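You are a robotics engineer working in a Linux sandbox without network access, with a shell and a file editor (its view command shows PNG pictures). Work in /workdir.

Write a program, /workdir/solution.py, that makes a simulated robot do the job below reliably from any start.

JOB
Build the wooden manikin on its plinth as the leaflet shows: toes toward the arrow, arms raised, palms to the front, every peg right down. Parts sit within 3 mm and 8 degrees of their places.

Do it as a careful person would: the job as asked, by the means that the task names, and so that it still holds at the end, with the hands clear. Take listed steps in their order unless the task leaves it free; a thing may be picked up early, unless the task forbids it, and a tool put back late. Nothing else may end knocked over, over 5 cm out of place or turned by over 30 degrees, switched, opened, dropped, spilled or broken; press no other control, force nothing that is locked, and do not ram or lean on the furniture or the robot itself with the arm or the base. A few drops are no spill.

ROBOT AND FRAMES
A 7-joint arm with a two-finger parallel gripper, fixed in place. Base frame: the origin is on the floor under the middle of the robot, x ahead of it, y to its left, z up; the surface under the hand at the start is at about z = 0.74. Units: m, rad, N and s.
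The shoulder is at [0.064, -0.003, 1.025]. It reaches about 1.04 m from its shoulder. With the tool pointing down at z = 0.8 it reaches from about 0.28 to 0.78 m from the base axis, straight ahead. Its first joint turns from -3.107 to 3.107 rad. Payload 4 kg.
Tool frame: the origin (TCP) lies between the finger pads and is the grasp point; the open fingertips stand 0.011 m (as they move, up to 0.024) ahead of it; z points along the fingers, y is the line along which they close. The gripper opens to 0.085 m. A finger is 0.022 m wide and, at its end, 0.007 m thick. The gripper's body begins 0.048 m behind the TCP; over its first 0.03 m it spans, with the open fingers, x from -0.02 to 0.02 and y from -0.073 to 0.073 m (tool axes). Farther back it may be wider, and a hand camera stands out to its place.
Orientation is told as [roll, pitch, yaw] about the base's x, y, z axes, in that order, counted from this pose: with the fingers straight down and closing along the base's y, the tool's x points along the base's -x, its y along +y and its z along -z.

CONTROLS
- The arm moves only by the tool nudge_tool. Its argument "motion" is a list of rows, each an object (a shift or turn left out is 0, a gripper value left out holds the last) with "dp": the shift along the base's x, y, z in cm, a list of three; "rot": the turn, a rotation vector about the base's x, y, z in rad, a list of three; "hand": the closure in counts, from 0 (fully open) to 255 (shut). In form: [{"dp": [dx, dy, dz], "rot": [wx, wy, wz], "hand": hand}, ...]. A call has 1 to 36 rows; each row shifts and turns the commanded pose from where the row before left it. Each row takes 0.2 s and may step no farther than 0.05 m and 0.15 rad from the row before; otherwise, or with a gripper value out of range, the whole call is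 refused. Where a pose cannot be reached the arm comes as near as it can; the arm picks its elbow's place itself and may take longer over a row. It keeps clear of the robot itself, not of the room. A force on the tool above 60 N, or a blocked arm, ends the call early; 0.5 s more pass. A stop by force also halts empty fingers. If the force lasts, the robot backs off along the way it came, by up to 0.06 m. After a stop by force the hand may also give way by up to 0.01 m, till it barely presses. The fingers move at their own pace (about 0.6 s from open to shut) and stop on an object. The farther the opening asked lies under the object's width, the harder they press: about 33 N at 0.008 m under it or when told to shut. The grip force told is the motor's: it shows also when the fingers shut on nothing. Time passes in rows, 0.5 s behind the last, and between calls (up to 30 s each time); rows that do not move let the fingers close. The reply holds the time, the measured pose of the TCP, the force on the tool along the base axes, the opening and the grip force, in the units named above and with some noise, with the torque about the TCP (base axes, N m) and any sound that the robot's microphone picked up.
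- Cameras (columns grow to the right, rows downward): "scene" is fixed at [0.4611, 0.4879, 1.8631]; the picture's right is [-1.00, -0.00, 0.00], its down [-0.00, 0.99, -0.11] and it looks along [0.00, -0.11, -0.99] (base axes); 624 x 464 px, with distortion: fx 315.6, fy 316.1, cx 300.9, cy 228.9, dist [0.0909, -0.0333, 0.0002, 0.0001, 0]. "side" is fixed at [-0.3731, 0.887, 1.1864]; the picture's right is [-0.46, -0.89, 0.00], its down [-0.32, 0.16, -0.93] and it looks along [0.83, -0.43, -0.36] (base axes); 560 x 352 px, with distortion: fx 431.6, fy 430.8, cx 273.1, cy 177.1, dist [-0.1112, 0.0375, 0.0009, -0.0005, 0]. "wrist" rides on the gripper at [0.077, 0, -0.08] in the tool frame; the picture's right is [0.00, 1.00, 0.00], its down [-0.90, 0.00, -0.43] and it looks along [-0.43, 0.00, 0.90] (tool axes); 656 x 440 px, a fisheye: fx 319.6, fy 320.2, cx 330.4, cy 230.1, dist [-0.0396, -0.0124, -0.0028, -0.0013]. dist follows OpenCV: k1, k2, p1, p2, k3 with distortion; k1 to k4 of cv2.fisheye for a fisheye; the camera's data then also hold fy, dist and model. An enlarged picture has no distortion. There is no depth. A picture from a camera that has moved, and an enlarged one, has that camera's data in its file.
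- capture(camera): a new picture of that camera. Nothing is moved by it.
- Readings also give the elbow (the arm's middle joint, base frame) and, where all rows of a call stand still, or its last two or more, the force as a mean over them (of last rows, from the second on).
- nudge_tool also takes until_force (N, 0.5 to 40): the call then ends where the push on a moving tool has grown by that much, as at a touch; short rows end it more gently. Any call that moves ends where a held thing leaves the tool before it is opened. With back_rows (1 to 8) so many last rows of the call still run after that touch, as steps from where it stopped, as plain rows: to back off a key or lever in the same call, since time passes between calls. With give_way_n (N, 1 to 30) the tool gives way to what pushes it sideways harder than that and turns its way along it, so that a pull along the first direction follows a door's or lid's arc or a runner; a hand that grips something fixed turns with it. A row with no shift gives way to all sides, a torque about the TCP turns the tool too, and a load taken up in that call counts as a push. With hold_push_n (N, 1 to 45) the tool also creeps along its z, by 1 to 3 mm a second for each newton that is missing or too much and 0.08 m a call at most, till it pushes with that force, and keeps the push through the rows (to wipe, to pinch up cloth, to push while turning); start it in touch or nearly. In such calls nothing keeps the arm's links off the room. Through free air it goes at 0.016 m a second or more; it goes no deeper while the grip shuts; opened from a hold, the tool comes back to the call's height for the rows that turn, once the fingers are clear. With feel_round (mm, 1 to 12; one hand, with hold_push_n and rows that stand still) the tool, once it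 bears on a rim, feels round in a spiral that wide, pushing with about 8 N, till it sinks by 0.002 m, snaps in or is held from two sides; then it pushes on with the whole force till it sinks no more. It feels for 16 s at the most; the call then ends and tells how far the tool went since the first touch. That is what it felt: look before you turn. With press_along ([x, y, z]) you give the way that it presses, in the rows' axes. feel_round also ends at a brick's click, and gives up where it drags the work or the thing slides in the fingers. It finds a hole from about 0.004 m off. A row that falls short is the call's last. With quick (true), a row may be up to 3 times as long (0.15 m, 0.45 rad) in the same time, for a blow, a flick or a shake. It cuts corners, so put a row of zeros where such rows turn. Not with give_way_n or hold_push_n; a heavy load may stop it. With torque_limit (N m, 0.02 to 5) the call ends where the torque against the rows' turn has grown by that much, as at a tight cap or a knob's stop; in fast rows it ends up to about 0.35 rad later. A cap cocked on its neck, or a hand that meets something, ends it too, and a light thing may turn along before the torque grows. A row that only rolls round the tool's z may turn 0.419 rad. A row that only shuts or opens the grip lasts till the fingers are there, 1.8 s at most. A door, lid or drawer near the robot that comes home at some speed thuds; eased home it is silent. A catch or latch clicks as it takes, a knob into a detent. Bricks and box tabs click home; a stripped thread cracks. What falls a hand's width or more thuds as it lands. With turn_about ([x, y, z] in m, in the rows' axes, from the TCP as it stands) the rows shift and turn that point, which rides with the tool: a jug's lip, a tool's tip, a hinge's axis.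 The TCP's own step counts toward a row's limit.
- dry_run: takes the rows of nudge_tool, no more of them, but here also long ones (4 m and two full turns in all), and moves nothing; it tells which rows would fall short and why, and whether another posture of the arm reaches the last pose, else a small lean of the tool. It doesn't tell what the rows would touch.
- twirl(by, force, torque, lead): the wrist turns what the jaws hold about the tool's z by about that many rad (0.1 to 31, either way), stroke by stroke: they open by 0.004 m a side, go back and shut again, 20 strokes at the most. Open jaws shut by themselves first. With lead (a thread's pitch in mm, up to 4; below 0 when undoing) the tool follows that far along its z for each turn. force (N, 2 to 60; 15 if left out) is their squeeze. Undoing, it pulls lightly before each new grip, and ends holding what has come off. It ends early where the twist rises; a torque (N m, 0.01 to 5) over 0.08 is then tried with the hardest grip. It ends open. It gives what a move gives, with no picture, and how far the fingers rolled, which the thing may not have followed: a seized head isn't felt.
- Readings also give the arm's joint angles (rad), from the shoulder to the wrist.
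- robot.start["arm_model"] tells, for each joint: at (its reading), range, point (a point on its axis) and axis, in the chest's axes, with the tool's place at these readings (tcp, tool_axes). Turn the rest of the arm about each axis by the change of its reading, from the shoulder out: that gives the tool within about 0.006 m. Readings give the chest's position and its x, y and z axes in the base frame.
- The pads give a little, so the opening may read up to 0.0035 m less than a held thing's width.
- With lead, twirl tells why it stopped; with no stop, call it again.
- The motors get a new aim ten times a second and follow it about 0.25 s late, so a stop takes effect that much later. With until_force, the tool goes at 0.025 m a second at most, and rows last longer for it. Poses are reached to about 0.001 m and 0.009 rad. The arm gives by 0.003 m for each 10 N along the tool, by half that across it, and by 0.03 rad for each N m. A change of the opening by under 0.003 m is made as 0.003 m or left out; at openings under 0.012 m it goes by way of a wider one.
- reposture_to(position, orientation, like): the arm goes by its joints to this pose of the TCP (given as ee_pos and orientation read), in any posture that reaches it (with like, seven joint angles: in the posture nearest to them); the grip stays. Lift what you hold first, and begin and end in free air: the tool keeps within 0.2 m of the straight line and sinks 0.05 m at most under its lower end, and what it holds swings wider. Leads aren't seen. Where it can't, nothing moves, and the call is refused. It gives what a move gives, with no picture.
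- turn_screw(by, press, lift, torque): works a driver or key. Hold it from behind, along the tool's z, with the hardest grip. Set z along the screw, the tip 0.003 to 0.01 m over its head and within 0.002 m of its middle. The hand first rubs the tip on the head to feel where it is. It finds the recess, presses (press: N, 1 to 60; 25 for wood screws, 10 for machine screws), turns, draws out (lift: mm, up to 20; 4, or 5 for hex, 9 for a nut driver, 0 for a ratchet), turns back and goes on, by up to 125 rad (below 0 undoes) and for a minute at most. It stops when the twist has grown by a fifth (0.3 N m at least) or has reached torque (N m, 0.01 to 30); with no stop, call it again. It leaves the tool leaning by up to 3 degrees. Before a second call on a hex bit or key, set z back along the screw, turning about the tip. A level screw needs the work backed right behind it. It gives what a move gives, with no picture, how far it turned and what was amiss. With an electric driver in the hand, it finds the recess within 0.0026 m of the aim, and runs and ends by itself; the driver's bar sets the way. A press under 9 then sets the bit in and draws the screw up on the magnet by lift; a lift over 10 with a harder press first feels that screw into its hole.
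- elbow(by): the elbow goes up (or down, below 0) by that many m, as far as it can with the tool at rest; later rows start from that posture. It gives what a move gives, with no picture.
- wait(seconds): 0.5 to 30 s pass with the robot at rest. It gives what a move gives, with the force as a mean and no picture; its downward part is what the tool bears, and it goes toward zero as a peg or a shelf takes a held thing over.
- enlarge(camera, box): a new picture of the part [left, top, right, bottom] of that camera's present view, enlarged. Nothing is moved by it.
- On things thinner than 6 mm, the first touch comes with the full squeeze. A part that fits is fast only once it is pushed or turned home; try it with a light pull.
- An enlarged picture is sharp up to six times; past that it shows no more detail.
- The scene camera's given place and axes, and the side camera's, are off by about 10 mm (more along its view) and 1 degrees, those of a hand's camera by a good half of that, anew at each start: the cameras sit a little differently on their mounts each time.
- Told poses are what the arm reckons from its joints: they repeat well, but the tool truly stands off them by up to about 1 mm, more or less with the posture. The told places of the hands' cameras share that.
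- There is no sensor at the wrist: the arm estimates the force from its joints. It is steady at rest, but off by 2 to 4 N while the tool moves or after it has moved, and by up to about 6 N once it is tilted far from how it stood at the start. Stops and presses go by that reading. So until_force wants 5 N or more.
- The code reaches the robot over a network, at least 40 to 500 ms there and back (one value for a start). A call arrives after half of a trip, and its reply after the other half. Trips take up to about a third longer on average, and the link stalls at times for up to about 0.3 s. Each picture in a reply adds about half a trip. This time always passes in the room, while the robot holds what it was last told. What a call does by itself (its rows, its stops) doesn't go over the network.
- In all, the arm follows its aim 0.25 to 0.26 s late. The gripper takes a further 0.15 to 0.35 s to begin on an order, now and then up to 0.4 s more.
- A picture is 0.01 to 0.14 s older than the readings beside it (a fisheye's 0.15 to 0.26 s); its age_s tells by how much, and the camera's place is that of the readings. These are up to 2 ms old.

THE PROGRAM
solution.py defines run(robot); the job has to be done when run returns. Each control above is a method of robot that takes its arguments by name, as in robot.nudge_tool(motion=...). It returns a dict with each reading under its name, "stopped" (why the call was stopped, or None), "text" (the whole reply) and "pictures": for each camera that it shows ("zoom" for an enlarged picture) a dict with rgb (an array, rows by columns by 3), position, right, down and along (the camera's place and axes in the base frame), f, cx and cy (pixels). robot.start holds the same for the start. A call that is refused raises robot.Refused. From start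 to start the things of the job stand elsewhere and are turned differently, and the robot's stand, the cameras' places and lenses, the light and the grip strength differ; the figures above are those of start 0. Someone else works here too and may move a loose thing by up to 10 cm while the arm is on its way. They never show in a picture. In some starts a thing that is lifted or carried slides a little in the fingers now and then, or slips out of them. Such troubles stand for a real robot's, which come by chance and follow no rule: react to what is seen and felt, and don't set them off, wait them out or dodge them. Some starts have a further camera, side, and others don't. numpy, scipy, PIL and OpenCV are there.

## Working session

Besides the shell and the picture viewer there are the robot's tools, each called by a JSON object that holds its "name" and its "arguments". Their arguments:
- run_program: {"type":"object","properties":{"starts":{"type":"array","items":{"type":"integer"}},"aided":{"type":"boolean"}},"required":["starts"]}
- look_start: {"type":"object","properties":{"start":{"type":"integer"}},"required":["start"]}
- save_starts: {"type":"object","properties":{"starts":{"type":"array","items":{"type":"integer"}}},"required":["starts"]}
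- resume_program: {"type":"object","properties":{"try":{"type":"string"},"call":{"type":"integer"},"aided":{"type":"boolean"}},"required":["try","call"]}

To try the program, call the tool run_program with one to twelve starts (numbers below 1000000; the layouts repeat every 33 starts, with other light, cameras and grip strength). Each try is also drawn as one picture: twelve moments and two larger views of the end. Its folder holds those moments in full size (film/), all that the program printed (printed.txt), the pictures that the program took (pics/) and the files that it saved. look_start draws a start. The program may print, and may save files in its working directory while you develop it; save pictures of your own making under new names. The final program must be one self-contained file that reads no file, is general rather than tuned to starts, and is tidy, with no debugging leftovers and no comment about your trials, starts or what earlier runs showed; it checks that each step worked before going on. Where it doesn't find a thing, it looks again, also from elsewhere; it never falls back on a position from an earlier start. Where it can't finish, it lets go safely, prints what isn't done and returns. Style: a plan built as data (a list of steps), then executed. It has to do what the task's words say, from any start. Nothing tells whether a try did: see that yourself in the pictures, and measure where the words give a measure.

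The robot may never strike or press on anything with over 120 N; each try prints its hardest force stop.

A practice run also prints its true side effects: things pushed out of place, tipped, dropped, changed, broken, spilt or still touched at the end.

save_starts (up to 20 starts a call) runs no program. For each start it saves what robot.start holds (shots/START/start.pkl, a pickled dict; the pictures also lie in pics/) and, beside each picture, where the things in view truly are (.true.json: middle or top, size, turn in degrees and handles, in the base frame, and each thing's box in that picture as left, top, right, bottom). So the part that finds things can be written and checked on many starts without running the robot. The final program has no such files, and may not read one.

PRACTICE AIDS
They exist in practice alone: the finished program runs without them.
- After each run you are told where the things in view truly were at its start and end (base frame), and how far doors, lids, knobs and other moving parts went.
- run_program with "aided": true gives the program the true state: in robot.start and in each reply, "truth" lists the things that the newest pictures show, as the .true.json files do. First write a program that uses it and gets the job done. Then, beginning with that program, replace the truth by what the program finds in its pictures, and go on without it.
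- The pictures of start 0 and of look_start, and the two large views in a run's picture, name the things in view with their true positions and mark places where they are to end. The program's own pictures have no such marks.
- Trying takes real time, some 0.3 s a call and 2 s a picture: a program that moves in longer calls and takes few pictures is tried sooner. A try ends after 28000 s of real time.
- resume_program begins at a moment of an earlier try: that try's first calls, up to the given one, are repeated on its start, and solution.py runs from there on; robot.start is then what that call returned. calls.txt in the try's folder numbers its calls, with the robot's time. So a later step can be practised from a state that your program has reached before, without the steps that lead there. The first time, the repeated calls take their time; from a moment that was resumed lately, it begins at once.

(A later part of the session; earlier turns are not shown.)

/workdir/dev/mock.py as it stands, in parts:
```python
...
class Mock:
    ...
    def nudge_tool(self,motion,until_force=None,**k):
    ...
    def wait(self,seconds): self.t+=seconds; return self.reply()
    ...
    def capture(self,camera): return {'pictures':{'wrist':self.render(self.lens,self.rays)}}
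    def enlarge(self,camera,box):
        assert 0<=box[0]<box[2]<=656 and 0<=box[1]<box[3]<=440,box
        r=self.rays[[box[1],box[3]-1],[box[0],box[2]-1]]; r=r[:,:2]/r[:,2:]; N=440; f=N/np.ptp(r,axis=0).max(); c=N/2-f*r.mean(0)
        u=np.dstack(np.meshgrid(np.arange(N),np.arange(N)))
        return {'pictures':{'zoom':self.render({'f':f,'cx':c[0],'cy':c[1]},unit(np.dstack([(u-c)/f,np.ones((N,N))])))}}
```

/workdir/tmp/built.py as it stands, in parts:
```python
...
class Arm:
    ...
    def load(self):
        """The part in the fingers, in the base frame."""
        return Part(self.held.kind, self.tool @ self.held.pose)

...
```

```bash
cd /workdir; cat dev/src/20_vision.py; cat dev/devhead.py
```

```text
# ---------------------------------------------------------------- pictures

def project(lens, local):
    """Pixels of points that are given in a camera's own axes."""
    xy, z = local[..., :2], local[..., 2:]
    if lens.get('model') == 'fisheye':
        r = np.linalg.norm(xy, axis=-1, keepdims=True) + 1e-9
        angle = np.arctan2(r, z).clip(0, 1.3)
        xy = xy / r * angle * np.polyval([*lens['dist'][::-1], 1], angle ** 2)
    else:
        xy = xy / np.maximum(z, 1e-3)
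        if 'dist' in lens:
            r2 = (xy ** 2).sum(-1, keepdims=True).clip(0, 1.5)
            xy = xy * (1 + r2 * (lens['dist'][0] + r2 * lens['dist'][1]))
    return xy * (lens['f'], lens.get('fy', lens['f'])) + (lens['cx'], lens['cy'])


def told_pose(picture):
    axes = np.c_[picture['right'], picture['down'], picture['along']]
    return pose(Rotation.from_matrix(axes).as_matrix(), picture['position'])


def sample(image, pixels, outside=0):
    """An image's values at an array of pixels."""
    count = pixels.size // 2
    rows = np.resize(pixels.astype(np.float32), (count // 256 + 1, 256, 2))
    values = cv2.remap(image, rows, None, cv2.INTER_LINEAR, borderValue=(outside,) * 3)
    return values.reshape(-1, *image.shape[2:])[:count].reshape(pixels.shape[:-1] + image.shape[2:]).astype(np.float32)


def soft(x):
    return np.clip(0.5 + x, 0, 1)


def warm_map(rgb):
    """1 where a pixel has the warm colour of wood, else 0."""
    red, _, blue = np.moveaxis(rgb.astype(np.float32), -1, 0)
    return soft(((red - blue) / (red + blue + 20) - 0.11) / 0.05)


def wood_map(rgb, on_table=False, on_plinth=False):
    """How much each pixel looks like a wooden part (0 to 1), given the pixels that have the table or the plinth behind.

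    Wood is warm in colour, or burnt out, or tinted by the table in the shade; the parts are paler than the plinth.
    """
    red, green, blue = np.moveaxis(rgb.astype(np.float32), -1, 0)
    white = max(np.percentile(green[::3, ::3], 99.9), 225)
    burnt = soft((red - 0.94 * white) / 10) * soft((red - green + 7) / 6) * np.clip((green - blue) / 34, 0.55, 1)
    bright = soft((red - 0.8 * white) / 20) * soft((red - green + 10) / 8) * on_table
    tinted = 0.42 * soft(((red + 10) / (blue + 10) - 0.85) / 0.06) * soft((red - 50) / 15) * on_table
    wood = np.maximum.reduce([warm_map(rgb), burnt, bright, tinted])
    if np.any(on_plinth):
        paleness = (green / (red + 1))[on_plinth]
        wood[on_plinth] *= soft((paleness - min(np.percentile(paleness, 35), 0.72) - 0.09) / 0.04)
    return wood


def table_map(rgb):
    """1 where a pixel has the table's blue-green, else 0."""
    red, green, _ = np.moveaxis(rgb.astype(np.float32), -1, 0)
    return soft(((green - red) / (green + red + 20) - 0.075 + 0.06 * soft((green - 200) / 60)) / 0.02)


class Posture:
    """The arm at one moment. Its errors are the camera's turn and shift on its mount, and five joints' zeros."""

    USUAL_ERRORS = np.repeat((0.012, 0.008, 0.0015), (3, 3, 5))

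    def __init__(self, reply, model):
        self.told = pose(Rotation.from_euler('xyz', reply['orientation']).as_matrix() @ DOWN, reply['ee_pos'])
        self.opening = reply['opening']
        T, motions = pose(p=reply['chest position']), []
        for at, point, axis, angle in zip(model['at'], model['point'], np.array(model['axis']), reply['joint angles']):
            motions.append(np.r_[T[:3, :3] @ axis, np.cross(T[:3, :3] @ axis, self.told[:3, 3] - apply(T, point))])
            R = turn(axis * (angle - at))
            T = T @ pose(R, point - R @ point)
        self.motions = np.transpose(motions[1:6])

    def tool(self, errors):
        return moved(self.told, self.motions @ errors[6:], self.told[:3, 3])

    def camera(self, errors, mount):
        return self.tool(errors) @ pose(turn(errors[:3]), errors[3:6]) @ mount


class View:
    """A picture of the hand camera."""

    def __init__(self, picture, posture, errors):
        self.lens = {key: value for key, value in picture.items() if key != 'rgb'}
        self.rgb = cv2.GaussianBlur(picture['rgb'], (0, 0), 1.0)
        self.raw = picture['rgb']  # dev
        self.wood = wood_map(self.rgb)
        self.size = np.array(self.rgb.shape[1::-1])
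        self.posture, self.opening = posture, posture.opening
        self.hiding = []                # parts that were in the fingers when it was taken
        self.mount = inverse(posture.told) @ told_pose(picture)
        self.correct(errors)

    def correct(self, errors):
        self.errors = errors  # dev
        self.tool, self.pose = self.posture.tool(errors), self.posture.camera(errors, self.mount)
        self.eye = self.pose[:3, 3]

    def carried_to(self, tool):
        """The same picture of a held part, had it been taken at another pose of the tool."""
        view = copy.copy(self)
        view.tool, view.pose = tool, tool @ inverse(self.tool) @ self.pose
        view.eye = view.pose[:3, 3]
        return view

    def local(self, points):
        return (points - self.eye) @ self.pose[:3, :3]

    def pixels(self, points):
        return project(self.lens, self.local(points))

    def rays(self, step):
        """The lines of sight of every so many pixels, as rows by columns."""
        lens = self.lens
        at = np.dstack(np.meshgrid(*[np.arange(step // 2, n, step) for n in self.size]))
        flat = (at - (lens['cx'], lens['cy'])) / lens['f']
        off = np.linalg.norm(flat, axis=2, keepdims=True) + 1e-9
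        slopes = np.tan(np.linspace(0, 1.3, 200))
        shown = (project(lens, np.outer(slopes, X) + Z)[:, 0] - lens['cx']) / lens['f']
        return np.dstack([flat / off * np.interp(off, shown, slopes), np.ones(off.shape)]) @ self.pose[:3, :3].T

    def scale(self, point):
        """Pixels per metre at a point."""
        return self.lens['f'] / max(self.local(point)[2], 0.01)

    def covered(self, pieces, margin=0):
        """The pixels that some convex pieces cover."""
        mask = np.zeros(self.wood.shape, np.uint8)
        for piece in pieces:
            if self.local(piece)[:, 2].max() > 0.01:
                cv2.fillConvexPoly(mask, cv2.convexHull(self.pixels(piece).clip(-9999, 9999).astype(np.int32)), 1)
        return cv2.dilate(mask, np.ones((2 * margin + 1,) * 2, np.uint8)) > 0

    def unknown(self, parts=(), margin=3):
        """The pixels that tell nothing new: those of the fingers and of known parts, and the lens's dark rim."""
        pieces = [apply(self.tool, piece) for piece in gripper(self.opening)[0][:7]]
        mask = self.covered(pieces + [piece for part in parts for piece in part.pieces], margin)
        if 'dist' in self.lens:
            rows, columns = np.indices(mask.shape)
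            mask |= np.hypot(columns - self.lens['cx'], rows - self.lens['cy']) > 0.97 * self.lens['f']
        return mask

    def shows(self, points, others=()):
        """Which points lie in the picture, and neither behind the fingers nor behind other parts."""
        at = self.pixels(points)
        seen = ((at > 3) & (at < self.size - 4)).all(1)
        back = inverse(self.tool)
        for planes in gripper(self.opening)[1][:7]:
            seen &= ~crosses(planes, apply(back, self.eye), apply(back, points))
        for other in (*others, *self.hiding):
            rays = unit(points - self.eye)
            if (np.linalg.norm(np.cross(other.middle - self.eye, rays), axis=1) < other.kind.radius).any():
                back = inverse(other.pose)
                for planes in other.kind.faces:
                    seen &= ~crosses(planes + (0, 0, 0, 0.2 * MM), apply(back, self.eye), apply(back, points))
        return seen


# ---------------------------------------------------------------- fitting outlines

def outline(view, part, spacing):
    """Points on a part's outline (in its own frame), their normals in the picture, and their pieces."""
    hulls = []
    for piece in part.kind.pieces:
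        at = view.pixels(apply(part.pose, piece))
        order = cv2.convexHull(at.astype(np.float32), returnPoints=False).ravel()
        sides = np.roll(at[order], -1, 0) - at[order]
        lengths = np.linalg.norm(sides, axis=1) + 1e-9
        hulls.append((piece[order], at[order], sides, lengths, sides[:, ::-1] * (1, -1) / lengths[:, None]))
    found = []
    for k, (corners, at, sides, lengths, normals) in enumerate(hulls):
        run = np.r_[0, np.cumsum(lengths)]
        stops = np.arange(0.5, min(run[-1] / spacing, 600)) * (run[-1] / 600 if run[-1] > 600 * spacing else spacing)
        stops = stops[stops < run[-1]]
        j = np.searchsorted(run, stops) - 1
        share = ((stops - run[j]) / lengths[j])[:, None]
        here, keep = at[j] + sides[j] * share, np.ones(len(j), bool)
        for m, (_, other, _, _, outward) in enumerate(hulls):
            if m != k:
                keep &= (here @ outward.T - (other * outward).sum(1)).max(1) > 1.5
        points = corners[j] * (1 - share) + np.roll(corners, -1, 0)[j] * share
        found.append(np.c_[points, normals[j], np.full(len(j), k)][keep])
    found = np.vstack(found)
    return found[:, :3], found[:, 3:5], found[:, 5].astype(int)


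def find_edges(view, at, normals, reach, rough):
    """How many pixels along each normal the wood ends, and how clear that edge is (0 to 1)."""
    steps = np.linspace(-1.5, 1.5, 36) * reach
    grid = at[:, None] + normals[:, None] * steps[:, None]
    sums = np.cumsum(sample(view.wood if rough else view.rgb, grid), axis=1)
    fall = (2 * sums[:, 5:-6] - sums[:, :-11] - sums[:, 10:-1]) / 5
    places = (steps[5:-6] + steps[6:-5]) / 2
    if rough:
        strength = fall
    else:
        strength = np.linalg.norm(fall, axis=2)
        warmer = fall[..., 0] - fall[..., 2] > -0.1 * strength
        strength = strength * np.where(warmer, 1, 0.25) / 25
    best = (strength * np.exp(-0.6 * (places / reach) ** 2)).argmax(1)
    j = best.clip(1, len(places) - 2)
    a, b, c = (strength[np.arange(len(at)), j + k] for k in (-1, 0, 1))
    fine = np.clip((a - c) / (2 * (a - 2 * b + c) - 1e-6), -1, 1)
    return places[j] + fine * (steps[1] - steps[0]), np.clip((b - 0.15) * 1.6, 0, 1) * (best == j)


def edge_misses(view, part, reach, others=()):
    """For the visible outline: points, their pieces, the ways in which they can be seen to move,
    how far off the picture's edges lie that way, and how clear these are."""
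    scale = view.scale(part.middle)
    points, normals, pieces = outline(view, part, max(3.0, reach * scale / 3))
    points = apply(part.pose, points)
    seen = view.shows(points, others) & (points[:, 2] > TABLE - 4 * MM)
    points, normals, pieces = points[seen], normals[seen], pieces[seen]
    if not len(points):
        return points, pieces, points, np.zeros(0), np.zeros(0)
    local = view.local(points)
    misses, clear = find_edges(view, view.pixels(points), normals, max(3.0, reach * scale), reach > 2 * MM)
    ways = np.c_[normals, -(normals * local[:, :2]).sum(1) / local[:, 2]] @ view.pose[:3, :3].T
    return points, pieces, ways, misses * local[:, 2] / view.lens['f'], clear


SQUARE = np.array([(1, 1, 0), (-1, 1, 0), (-1, -1, 0), (1, -1, 0)])
SOCKET_WEIGHT = 30        # a socket that is seen clearly counts as so many points of an outline


def crease_votes(view, part, others, creases, turns, shifts, lift=0.0):
    """How well some straight creases of a part meet edges, for shifts in the picture by turns about its axis.

    The creases are (starts, ends); lift is how far above them the view has to be free.
    """
    starts, ends = creases
    share = np.linspace(0.15, 0.85, 7)[:, None, None]
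    points, ahead = (np.concatenate([(starts + (ends - starts) * s).reshape(-1, 3) @ turn(Z * t).T for t in turns])
                     for s in (share, share + 0.05))
    seen = view.shows(apply(part.pose, points + Z * lift), others)
    for planes in part.kind.faces:
        seen &= ~crosses(planes + (0, 0, 0, 0.25 * MM), apply(inverse(part.pose), view.eye), points + Z * lift)
    pixels = max(1.0, 0.22 * MM * view.scale(part.middle))
    at = view.pixels(apply(part.pose, points))
    normals = unit(view.pixels(apply(part.pose, ahead)) - at + 1e-9)[:, ::-1] * (pixels, -pixels)
    one, other = (sample(view.rgb, at + shifts[:, None] * pixels + side * normals) for side in (1, -1))
    contrast = np.linalg.norm(one - other, axis=2) / (np.linalg.norm(one + other, axis=2) + 60)
    votes = (np.sqrt(np.minimum(contrast, 0.25)) - 0.12) * seen
    return votes.reshape(len(shifts), len(turns), -1).sum(2), pixels


def socket_creases(socket):
    rings = [socket + SQUARE * MOUTH, socket + SQUARE * BORE - Z * CHAMFER]
    return np.vstack(rings), np.vstack([np.roll(ring, 1, 0) for ring in rings])


def facing_sockets(view, part):
    eye = apply(inverse(part.pose), view.eye)
    return [socket for socket in part.kind.sockets if unit(eye - socket)[2] > 0.3]


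def socket_misses(view, part, reach, others):
    """Like edge_misses, for the middles of the sockets that face the camera."""
    n = int(np.clip(reach, 0.8 * MM, 2.5 * MM) / (0.15 * MM))
    shifts = np.dstack(np.meshgrid(*[np.arange(-n, n + 1) * 0.7] * 2)).reshape(-1, 2)
    found = []
    for socket in facing_sockets(view, part):
        votes, pixels = crease_votes(view, part, others, socket_creases(socket), [0], shifts, 1.2 * MM)
        votes = votes[:, 0]
        peak = np.maximum(votes - 0.85 * votes.max(), 1e-9) * (np.abs(shifts - shifts[votes.argmax()]).max(1) < 1.5)
        point = apply(part.pose, socket)
        local = view.local(point)
        ways = np.c_[np.eye(2), -local[:2] / local[2]] @ view.pose[:3, :3].T
        misses = np.average(shifts, 0, peak) * pixels / view.scale(point)
        found += [np.r_[point, way, miss, SOCKET_WEIGHT * np.clip(votes.max() / 4 - 1.5, 0, 1)] for way, miss in zip(ways, misses)]
    found = np.reshape(found, (-1, 8))
    return found[:, :3], None, found[:, 3:6], found[:, 6], found[:, 7]


def weights(misses, clear, reach):
    """Robust weights: an edge that lies far off counts for little."""
    spread = max(reach * 0.45, 0.15 * MM)
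    return clear / (1 + (misses / spread) ** 2) ** 2 / spread ** 2 / 4


WIDE = (9, 9, 6, 6, 4, 2.5, 2.5, 1.2, 1.2, 0.6, 0.4)
NEAR = (4, 2.5, 1.5, 1.2, 0.8, 0.5, 0.4, 0.4)
FINE = (1.5, 1, 0.6, 0.4, 0.4)


def slack(turns, shifts, axes=np.eye(3)):
    """The stiffness that lets a fit turn by so many degrees about some axes, and shift by so many mm along them."""
    both = np.kron(np.eye(2), axes)
    return both @ np.diag(np.r_[np.ones(3) * turns * DEG, np.ones(3) * shifts * MM] ** -2.0) @ both.T


def fit(part, views, others=(), reaches=NEAR, stiffness=slack(12, 20), pivot=None, sockets=False):
    """The part where its outline, and its sockets if asked, best meet the edges in some pictures.

    The search narrows through reaches (mm). The stiffness holds it at a pivot of its own, else at its middle.
    """
    start, part = part, Part(part.kind, part.pose)
    pivot = part.kind.middle if pivot is None else pivot
    for reach in np.array(reaches) * MM:
        centre = apply(part.pose, pivot)
        away = np.r_[difference(part.pose, start.pose)[0], centre - apply(start.pose, pivot)]
        H, g = stiffness + np.diag(np.repeat((0.08, reach), 3) ** -2.0), -stiffness @ away
        for view, measure in itertools.product(views, [edge_misses] + [socket_misses] * int(sockets and reach < 3 * MM)):
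            points, _, ways, misses, clear = measure(view, part, reach, others)
            J = np.c_[np.cross(points - centre, ways), ways]
            w = weights(misses, clear, reach)
            H, g = H + J.T @ (J * w[:, None]), g + J.T @ (w * misses)
        part.pose = moved(part.pose, np.linalg.solve(H, g), centre)
    return part


def support(part, views, others=(), piece=None):
    """The share of a part's visible outline, or of one piece's, that lies on an edge."""
    hits = total = 0.0
    for view in views:
        _, pieces, _, misses, clear = edge_misses(view, part, 1.0 * MM, others)
        use = slice(None) if piece is None else pieces == piece
        near = max(0.3 * MM, 1.3 / view.scale(part.middle))
        hits += (np.minimum(2 * clear, 1) * np.exp(-0.5 * (misses / near) ** 2))[use].sum()
        total += len(misses[use])
    return hits / (total + 5)


def lenient_support(part, views, others=()):
    """The support when each picture may be a little out of line with the others."""
    return np.mean([support(fit(part, [view], others, NEAR[1:4] + FINE * 2, slack(6, 3)), [view], others) for view in views])


def socket_support(part, views, others=()):
    """How well a part's sockets lie on sockets in some pictures (0 to 1)."""
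    found = np.hstack([socket_misses(view, part, 1 * MM, others)[3:] for view in views])
    return np.sum(found[1] / SOCKET_WEIGHT * np.exp(-0.5 * (found[0] / (0.35 * MM)) ** 2)) / max(found.shape[1], 1)


def square_scores(part, view, others, turns):
    """For some turns of a round part about its axis, how well its square socket and peg meet edges."""
    root = SQUARE * 3 * MM
    tip = root - Z * 10.1 * MM
    groups = [((np.vstack([tip, tip]), np.vstack([np.roll(tip, 1, 0), root])), 0.0)]
    groups += [(socket_creases(socket), 1.2 * MM) for socket in facing_sockets(view, part)]
    shifts = np.array(list(itertools.product((-0.8, 0, 0.8), repeat=2)))
    return sum(crease_votes(view, part, others, creases, turns, shifts, lift)[0].max(0) for creases, lift in groups)


def squared(part, views, others=(), doubt=np.inf):
    """A round part turned about its axis as its square socket and peg show, and how clearly they do.

    doubt is how far off its present turn may be.
    """
    if part.kind.ways < 4:
        return part, np.inf
    turns = np.arange(-45, 45, 1.5) * DEG
    scores = sum(square_scores(part, view, others, turns) for view in views)
    scores = ndimage.gaussian_filter1d(scores, 1.3, mode='wrap') - 0.5 * np.minimum((turns / doubt) ** 2, 4)
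    k = scores.argmax()
    a, b, c = scores[[k - 1, k, (k + 1) % len(turns)]]
    best = turns[k] + 0.75 * DEG * (a - c) / (a - 2 * b + c - 1e-9)
    lead = b - scores[np.abs(wrapped(turns - best, np.pi / 2)) > 0.2].max()
    return Part(part.kind, part.pose @ flat_pose(0, 0, 0, best)), lead


def calibrate(sightings, errors, reaches):
    """Fits the arm's errors together with the poses of (part, views) pairs; gives the errors."""
    size = 6 * len(sightings)
    for reach in np.array(reaches) * MM:
        H = np.diag(np.r_[np.tile(np.repeat((0.1, 0.02), 3), len(sightings)), Posture.USUAL_ERRORS] ** -2.0)
        g = np.r_[np.zeros(size), -errors / Posture.USUAL_ERRORS ** 2]
        for k, (part, views) in enumerate(sightings):
            own = np.r_[6 * k:6 * k + 6, size:len(g)]
            for view in views:
                view.correct(errors)
                points, _, ways, misses, clear = edge_misses(view, part, reach)
                tool = -np.c_[np.cross(points - view.tool[:3, 3], ways), ways]
                J = np.c_[np.cross(points - part.middle, ways), ways,
                          tool @ np.kron(np.eye(2), view.tool[:3, :3]), tool @ view.posture.motions]
                w = weights(misses, clear, reach) * 100 / max(len(points), 100)
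                H[np.ix_(own, own)] += J.T @ (J * w[:, None])
                g[own] += J.T @ (w * misses)
        steps = np.linalg.solve(H, g)
        for (part, _), step in zip(sightings, steps[:size].reshape(-1, 6)):
            part.pose = moved(part.pose, step, part.middle)
        errors = errors + steps[size:]
    for _, views in sightings:
        for view in views:
            view.correct(errors)
    return errors
import sys as _sys, pickle as _pickle, time as _time
_LOG = [None]
_CLOCK = [None]
def log(*a):
    np.set_printoptions(precision=2, suppress=True, linewidth=200)
    t = '%4.0f' % _CLOCK[0].reply['t'] if _CLOCK[0] else ''
    if _LOG[0]: print(t, *a, file=_LOG[0], flush=True)
_KEPT = []
def _pack(x):
    if isinstance(x, View):
        return ('View', dict(x.lens), cv2.imencode('.jpg', x.raw, [1, 97])[1], vars(x.posture), x.errors)
    if isinstance(x, Part): return ('Part', x.kind.name, x.pose)
    if isinstance(x, dict): return {k: _pack(v) for k, v in x.items()}
    if isinstance(x, (list, tuple)): return [_pack(y) for y in x]
    return x
def unpack(x):
    if isinstance(x, tuple) and x[0] == 'View':
        p = Posture.__new__(Posture)
        if len(x) == 6: vars(p).update(told=x[3], opening=x[4], motions=np.zeros((6, 5))); e = np.r_[turn_vector(x[5][:3, :3]), x[5][:3, 3], np.zeros(5)]
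        else: vars(p).update(x[3]); e = x[4]
        return View(dict(x[1], rgb=cv2.imdecode(x[2], 1)), p, e)
    if isinstance(x, tuple): return Part(next(k for k in (PLINTH, *KINDS, *TRAYS) if k.name == x[1]), x[2])
    if isinstance(x, dict): return {k: unpack(v) for k, v in x.items()}
    if isinstance(x, list): return [unpack(y) for y in x]
    return x
def keep(name, x):
    if _LOG[0] is None or _LOG[0] is _sys.stdout: return
    _KEPT.append(name)
    _pickle.dump(_pack(x), open('k%03d_%s.pkl' % (len(_KEPT), name), 'wb'))
```

```bash
cd /workdir; cat tmp/lg.sh; cat tmp/k.py | head -60; grep -n "upper arm" runs/018_start31/log.txt | head -20; ls runs/018_start31/ | tr '\n' ' ' | cut -c1-1800
```

```text
#!/bin/bash
# lg.sh RUN START FROM TO
awk -v a=$3 -v b=$4 '$1>=a && $1<=b' /workdir/runs/$1_start$2/log.txt | grep -v 'stopped: touch\| tray \|lead \| open \|leaflet' | awk '/ seek /{n++; if(n%3==0 && ENVIRON["SEEK"]) print; next}{print}' | sed 's/  */ /g; s/\[ /[/g' | cut -c1-120
import sys; sys.path.insert(0,'/workdir/dev')
from dv import *
ims=[]
for pat in sys.argv[2:]:
  for f in sorted(glob.glob(pat)):
    d=unpack(pickle.load(open(f,'rb'))); t=f.split('_')[-1][:-4]; n=len(ims)
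    if t=='aim': ims+=[draw(v,d[1]) for v in d[2]]+[draw(v,[Part(d[4].kind,v.tool@inverse(d[3][-1].tool)@d[4].pose)]) for v in d[3]]
    if t in('over','down'): ims.append(draw(d[2],[d[3]],d[1]))
    if t=='held':
        for v in d[1]: ims.append(draw(v.carried_to(d[1][-1].tool),[d[0]]))
    if t=='sits': ims+=[draw(v,[d[1]]) for v in d[2]]
    if t in('gone','socket'): ims+=[draw(v,[d[0]]) for v in d[1]]
    if t=='miss': ims+=[v.raw[...,::-1].copy() for v in d[1]]
    if t in('again','wide'): ims+=[v.raw[...,::-1].copy() for v in d[1]]
    for im in ims[n:]: cv2.putText(im,f.split('/')[-1][:-4],(5,25),0,.8,(255,0,255),2)
c=int(sys.argv[1]); mont(ims,'/workdir/tmp/a.png',c,min(440,1800//c))
15: 153    spot [636.56 314.8 ] upper arm [628.6  320.45 767.46] 0.87
21: 202    spot [717.32 229.91] upper arm [727.6  219.89 767.73] 0.89
281:1581 == right upper arm cost 0.89 final w 16.2 tilts 15 15 tcp [19.28  4.37 29.88]
291:1636 TROUBLE the right upper arm is not seen well in the fingers
298:1700    spot [238.12 488.55] upper arm [244.38 506.4  748.62] 0.87
303:1734 == right upper arm cost 1.18 final w 16.2 tilts 20 21 tcp [14.04  5.29 32.11]
328:1826 TROUBLE the place of the right upper arm is not seen where it was
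336:1882    spot [240.07 495.38] upper arm [240.67 495.51 748.71] 0.91
409:2719 END ['chest', 'head', 'right upper arm', 'left upper arm', 'right forearm', 'left forearm', 'right hand', 'left hand'] cpu 346
calls.txt film film.png k001_wide.pkl k002_plinth.pkl k003_sight.pkl k004_room.pkl k005_aim.pkl k006_over.pkl k007_over.pkl k008_down.pkl k009_sits.pkl k010_aim.pkl k011_down.pkl k012_sits.pkl k013_aim.pkl k014_over.pkl k015_over.pkl k016_down.pkl k017_sits.pkl k018_aim.pkl k019_over.pkl k020_down.pkl k021_sits.pkl k022_aim.pkl k023_over.pkl k024_over.pkl k025_down.pkl k026_sits.pkl k027_aim.pkl k028_over.pkl k029_down.pkl k030_sits.pkl k031_aim.pkl k032_over.pkl k033_over.pkl k034_down.pkl k035_sits.pkl k036_aim.pkl k037_over.pkl k038_over.pkl k039_down.pkl k040_sits.pkl k041_aim.pkl k042_over.pkl k043_over.pkl k044_down.pkl k045_sits.pkl k046_aim.pkl k047_held.pkl k048_held.pkl k049_held.pkl k050_held.pkl k051_sits.pkl k052_aim.pkl k053_held.pkl k054_over.pkl k055_over.pkl k056_down.pkl k057_aim.pkl k058_socket.pkl k059_socket.pkl k060_sits.pkl k061_socket.pkl k062_sits.pkl k063_socket.pkl k064_sits.pkl k065_sits.pkl k066_sits.pkl k067_sits.pkl k068_sits.pkl k069_miss.pkl k070_again.pkl k071_miss.pkl k072_miss.pkl k073_miss.pkl k074_miss.pkl k075_miss.pkl k076_miss.pkl k077_miss.pkl k078_miss.pkl k079_miss.pkl k080_miss.pkl k081_again.pkl k082_miss.pkl k083_miss.pkl k084_miss.pkl k085_miss.pkl k086_miss.pkl k087_miss.pkl k088_miss.pkl k089_again.pkl k090_miss.pkl k091_miss.pkl log.txt pics printed.txt solution.py 
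```

```bash
cd /workdir; SEEK=1 tmp/lg.sh 018 31 1575 1900; python3 tmp/k.py 4 'runs/018_start31/k046*' 'runs/018_start31/k04[79]*' 'runs/018_start31/k05[24-7]*'
```

```text
1581 socket chest [0.01 0.06 -0.11] [-0.53 0.26 -0.17] 0.75
1581 SITS head [-0.15 -0.15 -0.07] [-0.01 -0.17 0.05] 0.88
1581 == right upper arm cost 0.89 final w 16.2 tilts 15 15 tcp [19.28 4.37 29.88]
1602 at pick [0.13 -0.15 -0.02] [-0.06 -0.06 0.11] 0.90
1609 closed 15.6 for 16.2 [-2.7 -3.7 0.8] 40.3
1636 seek [-0.67 -0.24 7.68] [-4.29 1.84 -2.22] 0.20
1636 seek [-0.55 -0.08 -2.53] [0.32 -15.29 -0.55] 0.20
1636 TROUBLE the right upper arm is not seen well in the fingers
1652 seek [-0.77 -0.13 7.7 ] [-3.56 0.54 -1.91] 0.18
1665 seek [-0.85 0.01 -0.76] [-1.23 4.92 0.18] 0.16
1700 spot [238.12 488.55] upper arm [244.38 506.4 748.62] 0.87
1719 plinth [0.57 0.14 -0.36] 0.88
1734 socket chest [0.05 -0.12 0.4 ] [0.49 -0.5 -0.11] 0.78
1734 SITS head [-0.16 -0.09 0.06] [0.01 -0.13 0.35] 0.82
1734 == right upper arm cost 1.18 final w 16.2 tilts 20 21 tcp [14.04 5.29 32.11]
1752 at pick [0.24 -0.65 0.13] [-0.29 -0.43 -0.05] 0.96
1761 closed 15.6 for 16.2 [-1. -1.6 -3.2] 41.1
1787 seek [-3.59 0.01 -0.67] [0.75 -0.2 -0.59] 1.00
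1787 socket chest [0.22 0.02 -0.06] [-0.01 -0.01 0.04] 0.92
1806 lined up 2 [0.15 -0.22 -0.06] [-0.13 0.09 0.11]
1806 seek [-0.09 -0.23 0.26] [-0.31 0.12 0.34] 0.84
1806 slid? 0.4 mm, 0.84 -> 0.84
1809 lined up 0 [0.15 -0.22 -0.06] [-0.13 0.09 0.11]
1812 down to 7.9 [-1.8 -0.9 -2.2]
1814 seek [-0.06 -0.12 0.45] [-0.1 -1.07 0.21] 0.84
1814 slid? 0.5 mm, 0.76 -> 0.84
1814 miss [0.63 -0.23 7.79]
1826 seek [0.07 -0.02 -0.04] [0.47 -0.36 0.16] 0.88
1826 socket chest [0.38 0.27 -0. ] [-0.04 0.03 -0.46] 0.12
1826 TROUBLE the place of the right upper arm is not seen where it was
1835 seek [-0.04 0.03 -0.08] [0.34 0.19 0.05] 0.86
1850 seek [-0.16 0.21 0.01] [0.5 0.56 -0.27] 0.95
1882 spot [240.07 495.38] upper arm [240.67 495.51 748.71] 0.91
1900 plinth [0.09 0.05 -0.09] 0.84
```

View /workdir/tmp/a.png

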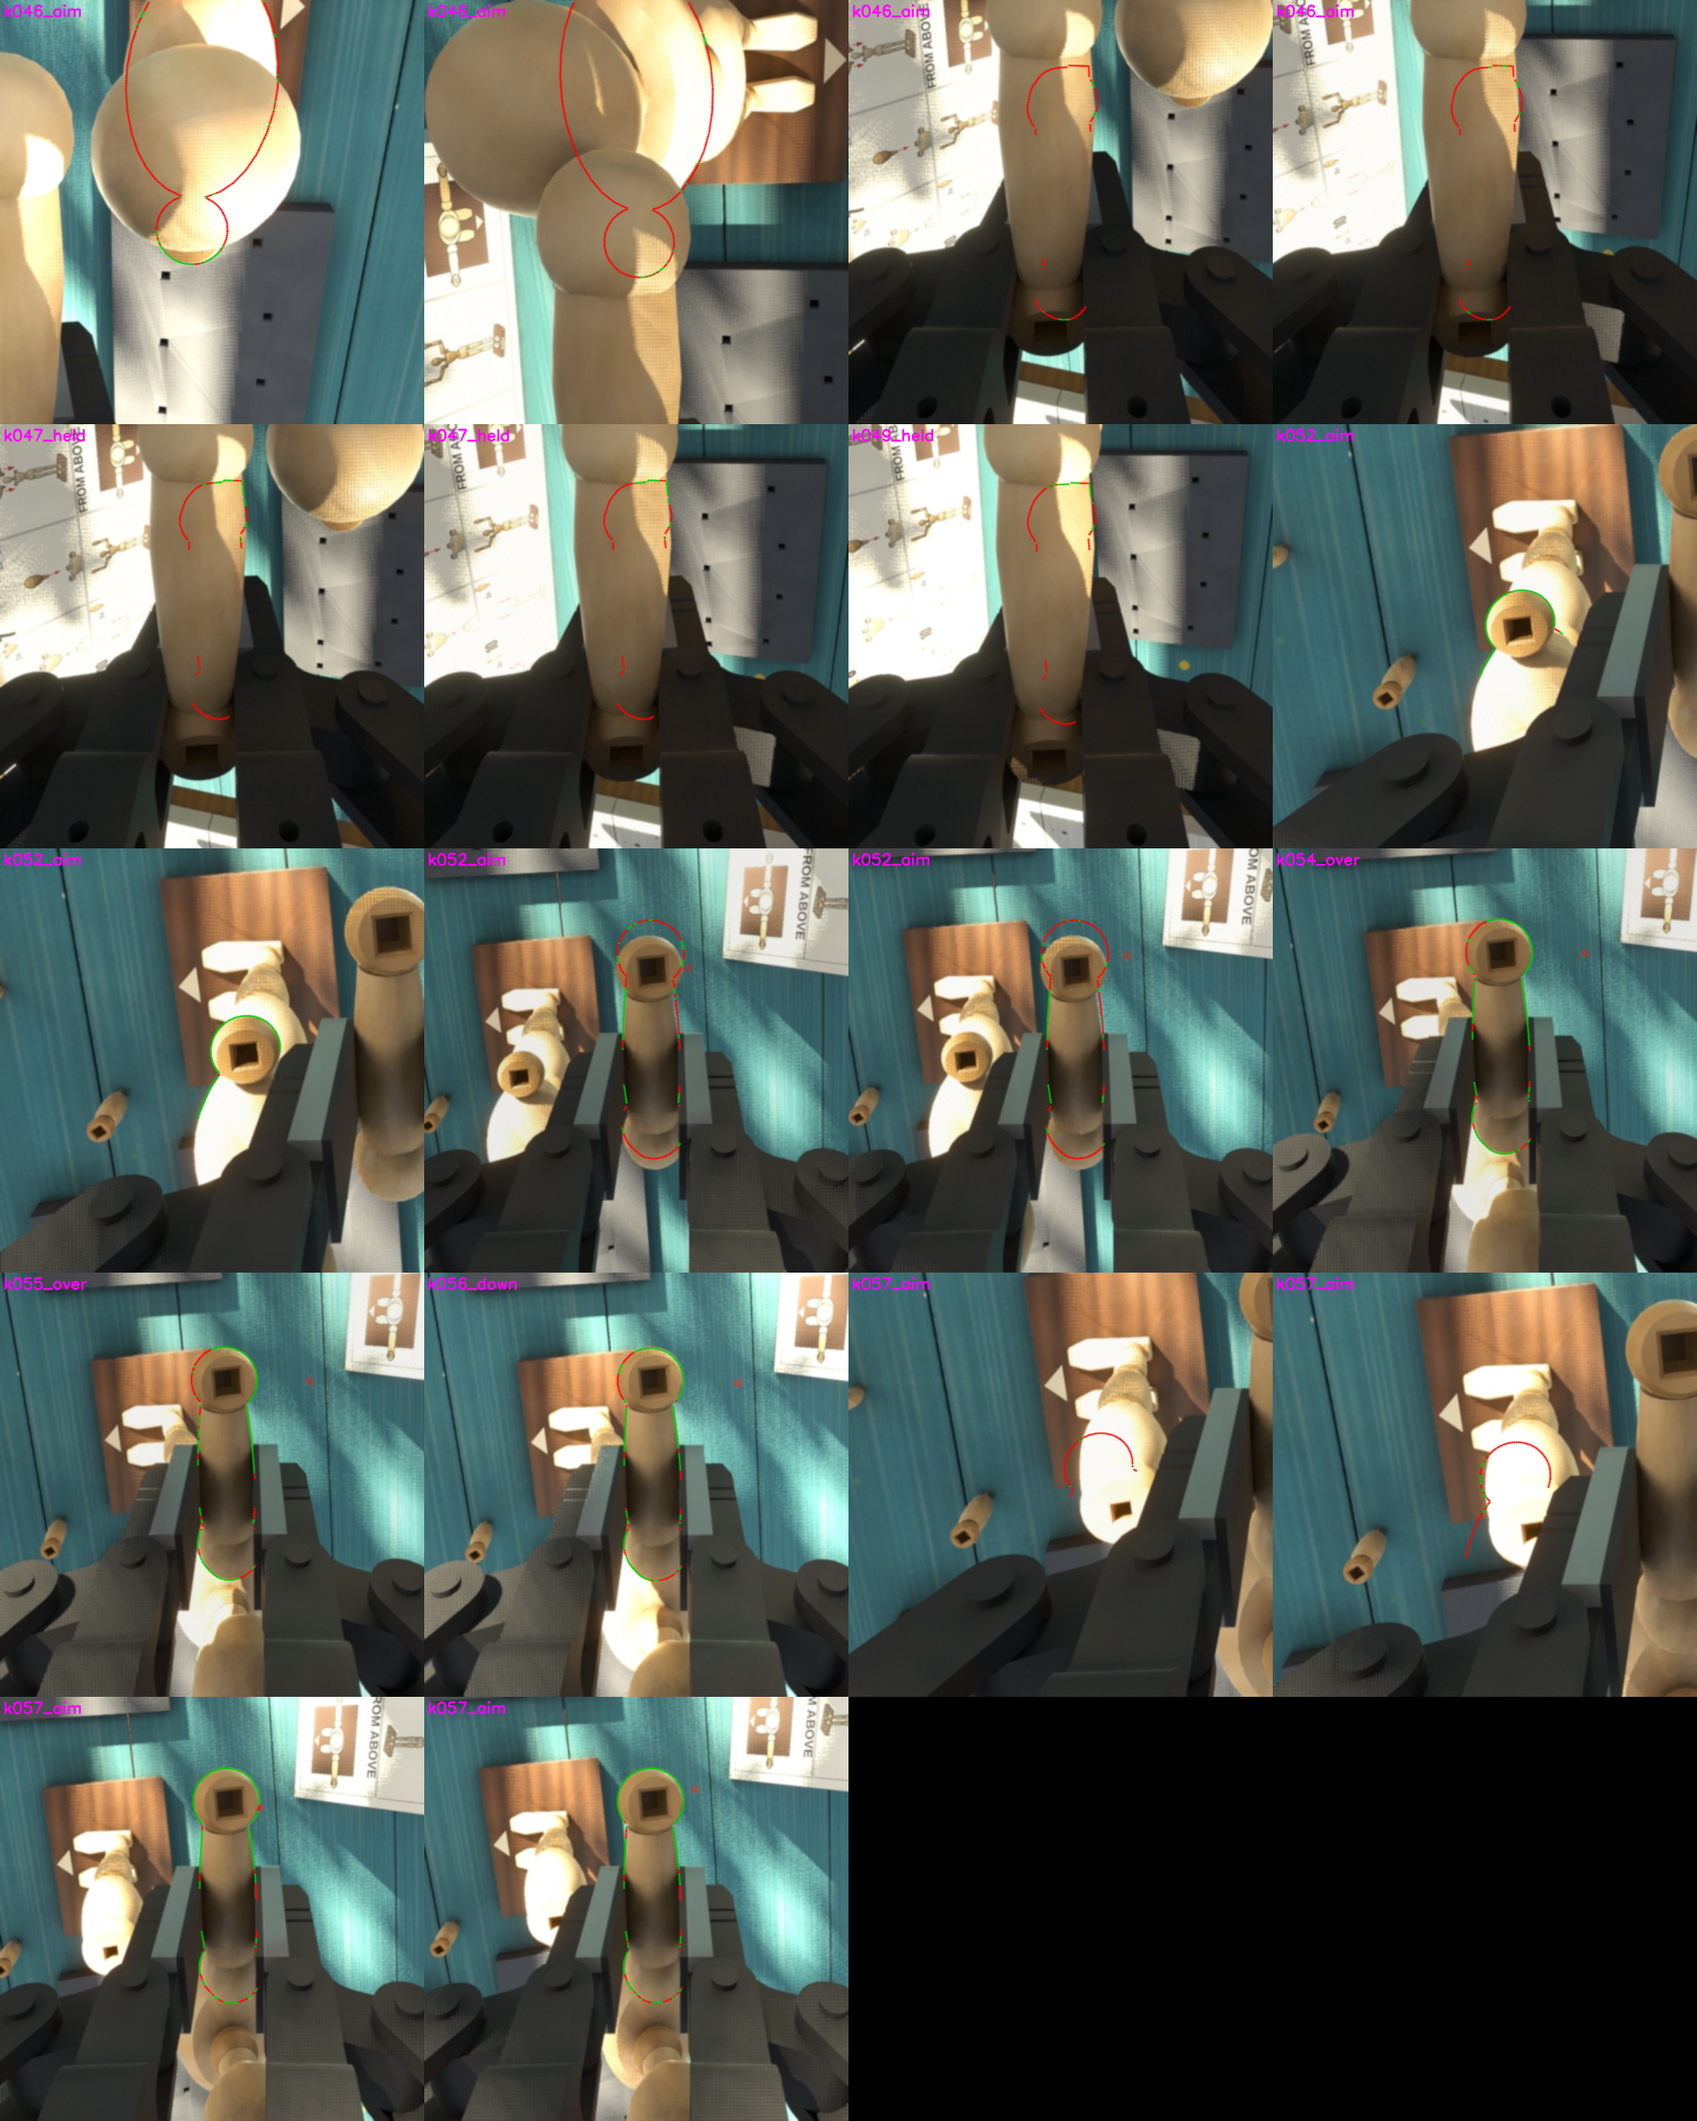

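```bash
cd /workdir; awk '$0 ~ /18(0[0-9]|1[0-9])\./' runs/018_start31/calls.txt | head -30; echo; SEEK=1 tmp/lg.sh 018 21 700 1400 | grep -v 'seek\|slid\|spot\|heap' | head -90
```

```text
812 1800.1 s wait
813 1800.6 s enlarge
814 1801.8 s nudge_tool
815 1803.1 s wait
816 1803.5 s enlarge
817 1804.7 s nudge_tool
818 1806.0 s wait
819 1806.3 s enlarge
820 1808.9 s wait
821 1809.2 s enlarge
822 1812.4 s nudge_tool
823 1813.7 s wait
824 1814.0 s enlarge
825 1818.4 s nudge_tool

 734 == right foot cost 4.13 final w 15.8 tilts 60 30 tcp [-17.65 0. 35.78]
 759 at pick [0.25 -0.3 0.27] [0.68 -0.03 -0.26] 0.92
 766 closed 15.1 for 15.8 [-2.7 -1.6 -0.6] 30.6
 788 socket plinth [0.49 -0.33 -0.08] [-0.07 0.19 0.03] 0.90
 797 lined up 0 [0.04 0.1 0.87] [-0.35 0.06 -0.14]
 802 lined up 0 [0.04 0.1 0.97] [-0.35 0.06 -0.14]
 806 down to 9.8 [-1.1 1.3 -0.1]
 807 miss [0.03 0.44 10.21]
 814 TROUBLE the foot slipped out of the fingers
 827 plinth [-0.02 0.26 -0.01] 0.95
 845 socket plinth [0.18 -0.36 0.05] [-0. 0.04 0. ] 0.96
 845 SITS right foot [-0.1 0.01 8.5 ] [-0.12 1.5 -0.24] 0.06
 877 socket plinth [0. 0.31 0.23] [-0. 0.18 0.04] 0.84
 877 SITS right foot [0.02 0.03 8.49] [-0.51 1.1 -0.19] 0.05
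 896 socket plinth [-0.12 0.24 -0.05] [-0.03 0.03 -0.05] 0.83
 896 SITS right foot [0.07 -0.06 8.67] [-0.68 1. -0.49] 0.04
 919 plinth [-0.27 0.05 -0.17] 0.81
 919 TROUBLE the right foot is not in its place
 931 plinth [0.01 -0.01 0.12] 0.84
1058 == right foot cost 8.32 rest 89 w 51.1 tilts 5 5 tcp [16.89 -14.65 3.5 ]
1100 at pick [-0.08 0.16 0.12] [-1.83 -0.48 0.2 ] 0.88
1113 closed 50.8 for 51.1 [-1. 1.4 -0.8] 30.3
1164 == right foot cost 3.63 final w 15.8 tilts 60 30 tcp [17.65 0. 35.78]
1209 at pick [-1.42 -0.37 0.1 ] [0.03 -0.06 2.5 ] 0.95
1220 closed 15.1 for 15.8 [-0.3 -0.6 -1.1] 30.7
1240 socket plinth [0.38 0.08 0.07] [-0.12 -0.12 0.04] 0.96
1256 lined up 2 [0.17 -0.34 0.43] [-0.2 -0.3 0.03]
1261 lined up 0 [0.17 -0.34 0.43] [-0.2 -0.3 0.03]
1264 down to 8.9 [0.6 -1.5 0.7]
1265 miss [0.22 -0.29 10.05]
1277 socket plinth [0.04 -0.03 0.03] [-0. 0.03 0.02] 0.96
1286 lined up 0 [-0.25 0.22 0.35] [0. -0.21 0.04]
1290 lined up 0 [-0.26 0.21 0.25] [0. -0.21 0.04]
1293 down to 8.9 [-1.1 0.4 -1.2]
1294 miss [0.36 0.11 9.88]
1301 lined up 1 [-0.17 0.23 0.1 ] [0.15 0.49 0.04]
1305 down to 10.0 [0.2 -0.8 0.9]
1306 miss [-0.15 0.89 10.7 ]
1313 lined up 1 [0.02 -0.1 0.79] [0.15 0.47 0.04]
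1317 down to 9.3 [0.1 1.1 0.9]
1318 miss [0.54 -0.39 10.05]
1327 lined up 2 [0.21 -0.12 -0.02] [-0.53 0.06 -0.04]
1331 down to 9.6 [0.1 1.1 1.5]
1332 miss [-0.8 -0.22 10.71]
1339 lined up 1 [-0.07 -0.1 0.43] [-0.51 0.28 -0.04]
1342 down to 10.0 [-0.2 -0.7 1.8]
1344 miss [0.81 0.55 10.46]
1355 lined up 2 [0.04 0.29 -0.02] [0.07 0.32 -0.02]
1359 down to 11.5 [-0.6 -0.5 -0.3]
1360 miss [-0.6 1.78 11.62]
1370 lined up 2 [-0.22 0.01 -0.01] [0.32 -0.28 -0.04]
1373 down to 9.6 [-0.4 1.7 0.9]
1375 miss [0.51 -1.11 10.3 ]
1377 TROUBLE the right foot does not find its socket
```

```bash
cd /workdir; mkdir -p exp; cat > exp/a.py <<'EOF'
import numpy as np
def run(robot):
    z0 = np.array(robot.start['ee_pos']); f0 = np.array(robot.start['wrist_force'])
    np.set_printoptions(precision=1, suppress=True)
    def show(tag, r):
        print(tag, 't %.1f' % r['t'], 'd', (np.array(r['ee_pos']) - z0) * 1e3, 'height %.1f' % (13.5 + (r['ee_pos'][2] - z0[2]) * 1e3), 'F', np.array(r['wrist_force']) - f0, 'ori', np.degrees(r['orientation']), (r.get('stopped') or '')[:60])
    def down(to, **o):
        r = robot.wait(seconds=0.5)
        n = int(round(13.5 + (r['ee_pos'][2] - z0[2]) * 1e3 - to))
        if n > 0: show('down %s' % o, robot.nudge_tool(motion=[{'dp': [0, 0, -0.1]}] * n, **o))
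        show('  rest', robot.wait(seconds=1.0))
    show('start', robot.wait(seconds=1.0))
    for f in (6, 6, 10, 15):
        down(-2.5, until_force=f)
        robot.capture(camera='wrist')
    try: robot.enlarge(camera='side', box=[150, 50, 400, 300])
    except Exception as e: print(e)
EOF
cp exp/a.py solution.py; ls shots/31/pics shots/21/pics
```

```text
shots/21/pics:
000_scene.json
000_scene.png
000_scene.true.json
000_side.json
000_side.png
000_side.true.json
000_wrist.json
000_wrist.png
000_wrist.true.json

shots/31/pics:
000_scene.json
000_scene.png
000_scene.true.json
000_side.json
000_side.png
000_side.true.json
000_wrist.json
000_wrist.png
000_wrist.true.json
```

{"name": "resume_program", "arguments": {"try": "018_start31", "call": 821, "aided": true}}

```text
start 31: the program ran to its end; ended at 1827 s after 16 calls; force stops 0; side effects: mk arm0 is still touched; picture: runs/019_start31/film.png
truly, at the start (base frame, m): weighted plinth middle [0.532, 0.462, 0.75], turned -45.0 degrees; manikin hips middle [0.152, 0.625, 0.77], turned -160.0 degrees; manikin chest middle [0.9, 0.225, 0.775], turned -50.0 degrees; manikin head middle [0.643, 0.243, 0.771], turned -38.0 degrees; manikin foot middle [0.217, 0.603, 0.749], turned 89.0 degrees; manikin shin middle [0.303, 0.62, 0.784], turned -44.0 degrees; manikin thigh middle [0.441, 0.443, 0.752], turned -135.0 degrees; manikin upper arm middle [0.628, 0.32, 0.766], turned 135.0 degrees; manikin forearm middle [0.718, 0.119, 0.769], turned -141.0 degrees; manikin hand middle [0.526, 0.164, 0.764], turned 123.0 degrees; manikin foot middle [0.637, 0.545, 0.754], turned 139.0 degrees; manikin shin middle [0.346, 0.578, 0.784], turned -44.0 degrees; manikin thigh middle [0.53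, 0.639, 0.752], turned -94.0 degrees; manikin upper arm middle [0.727, 0.219, 0.766], turned -45.0 degrees; manikin forearm middle [0.515, 0.338, 0.769], turned 71.0 degrees; manikin hand middle [0.413, 0.354, 0.764], turned -132.0 degrees
truly, at the end (base frame, m): weighted plinth middle [0.532, 0.462, 0.75], turned -45.0 degrees; manikin hips middle [0.54, 0.462, 0.934], turned -45.0 degrees; manikin chest middle [0.539, 0.464, 0.988], turned -45.0 degrees; manikin head middle [0.537, 0.467, 1.042], turned -135.0 degrees; manikin foot middle [0.539, 0.444, 0.767], turned -45.0 degrees; manikin shin middle [0.55, 0.454, 0.812], turned -135.0 degrees; manikin thigh middle [0.552, 0.451, 0.877], turned -135.0 degrees; manikin upper arm middle [0.496, 0.509, 1.018], turned 135.0 degrees; manikin forearm middle [0.718, 0.119, 0.769], turned -141.0 degrees; manikin hand middle [0.526, 0.164, 0.764], turned 123.0 degrees; manikin foot middle [0.515, 0.468, 0.767], turned -45.0 degrees; manikin shin middle [0.526, 0.478, 0.812], turned -45.0 degrees; manikin thigh middle [0.527, 0.475, 0.877], turned -135.0 degrees; manikin upper arm middle [0.728, 0.22, 0.766], turned -46.0 degrees; manikin forearm middle [0.515, 0.338, 0.769], turned 71.0 degrees; manikin hand middle [0.413, 0.354, 0.764], turned -132.0 degrees
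start t 1810.9 d [0. 0. 0.] height 13.5 F [-0.1 -0.1  0. ] ori [ 14.7  15.3 -45. ] 
down {'until_force': 6} t 1815.8 d [  0.8   0.4 -13.7] height -0.2 F [-0.1  1.1  2.6] ori [ 14.9  15.2 -45. ] 
  rest t 1817.4 d [  0.8   0.3 -13.8] height -0.3 F [-0.1  1.1  2.6] ori [ 14.9  15.2 -45. ] 
down {'until_force': 6} t 1819.6 d [  0.3   0.4 -15.1] height -1.6 F [-0.2  2.   3.6] ori [ 15.   15.2 -44.9] 
  rest t 1821.2 d [  0.4   0.  -15.5] height -2.0 F [-0.4  1.7  2.9] ori [ 14.9  15.2 -44.9] 
  rest t 1824.0 d [  0.3  -0.2 -15.7] height -2.2 F [-0.3  1.7  2.8] ori [ 14.9  15.2 -44.9] 
  rest t 1826.9 d [  0.3  -0.2 -15.7] height -2.2 F [-0.2  1.7  2.7] ori [ 14.9  15.2 -44.9]
```

```bash
cd /workdir; awk '$2>1250 && $2<1268' runs/018_start21/calls.txt; ls runs/018_start21 | grep -n 'over\|down\|aim' | tr '\n' ' '; python3 -c "
import json;d=json.load(open('shots/21/pics/000_scene.true.json'));print(json.dumps(d)[:700])"
```

```text
515 1250.4 s nudge_tool
516 1251.8 s wait
517 1252.4 s enlarge
518 1254.2 s nudge_tool
519 1255.7 s wait
520 1256.0 s enlarge
521 1261.0 s wait
522 1261.4 s enlarge
523 1264.1 s nudge_tool
524 1265.4 s wait
525 1265.7 s enlarge
9:k006_aim.pkl 10:k007_over.pkl 11:k008_over.pkl 12:k009_down.pkl 18:k015_aim.pkl 19:k016_over.pkl 20:k017_over.pkl 21:k018_down.pkl 22:k019_aim.pkl 23:k020_over.pkl 24:k021_over.pkl 25:k022_down.pkl 26:k023_over.pkl 27:k024_down.pkl 28:k025_over.pkl 29:k026_down.pkl 30:k027_over.pkl 31:k028_down.pkl 32:k029_over.pkl 33:k030_down.pkl 34:k031_over.pkl 35:k032_down.pkl 36:k033_over.pkl 37:k034_down.pkl {"time_s": 0.0, "things": [{"name": "weighted plinth", "centre": [0.524, 0.38, 0.75], "size": [0.14, 0.105, 0.02], "yaw": -64.0, "tilt": 0, "foot_top_z": [0.74, 0.76], "box": [283, 203, 352, 263]}, {"name": "manikin hips", "centre":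 [0.24, 0.374, 0.77], "size": [0.059, 0.037, 0.059], "yaw": 133.0, "tilt": 0, "foot_top_z": [0.74, 0.799], "box": [221, 344, 241, 364]}, {"name": "manikin chest", "centre": [0.693, -0.018, 0.775], "size": [0.087, 0.036, 0.069], "yaw": 32.0, "tilt": 0, "foot_top_z": [0.74, 0.809], "box": [527, 241, 550, 288]}, {"name": "manikin head", "centre": [0.877, 0.223, 0.771], "size": [0.034, 0.034, 0.062], "yaw": 13.0, "tilt": 0, "foot_top_z": [0.74, 0.802], "box": [464, 12
```

```bash
cd /workdir; cat > exp/b.py <<'EOF'
import numpy as np
def run(robot):
    z0 = np.array(robot.start['ee_pos']); f0 = np.array(robot.start['wrist_force'])
    np.set_printoptions(precision=1, suppress=True)
    def show(tag, r):
        print(tag, 't %.1f' % r['t'], 'd', (np.array(r['ee_pos']) - z0) * 1e3, 'height %.1f' % (13.9 + (r['ee_pos'][2] - z0[2]) * 1e3), 'F', np.array(r['wrist_force']) - f0, 'ori', np.degrees(r['orientation']), (r.get('stopped') or '')[:60])
    def truth():
        r = robot.capture(camera='wrist')
        for t in r['truth']:
            if 'plinth' in t['name'] or 'foot' in t['name'] and t['centre'][2] > 0.76: print('     ', t['name'], t['centre'], t['yaw'], t['tilt'], t['foot_top_z'])
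    def down(to, **o):
        r = robot.wait(seconds=0.5)
        n = int(round(13.9 + (r['ee_pos'][2] - z0[2]) * 1e3 - to))
        if n > 0: show('down %s' % o, robot.nudge_tool(motion=[{'dp': [0, 0, -0.1]}] * n, **o))
        show('  rest', robot.wait(seconds=1.0))
    show('start', robot.wait(seconds=1.0)); truth()
    down(-2.5, until_force=6); truth()
    r = robot.nudge_tool(motion=[{}] * 10, hold_push_n=10, feel_round=3, press_along=[0, 0, -1]); show('feel', r); print(r['text'][-400:]); truth()
    down(-2.5, until_force=10); truth()
EOF
cp exp/b.py solution.py; python3 tmp/k.py 4 'runs/018_start21/k01[578]*'
```

```text
(no output)
```

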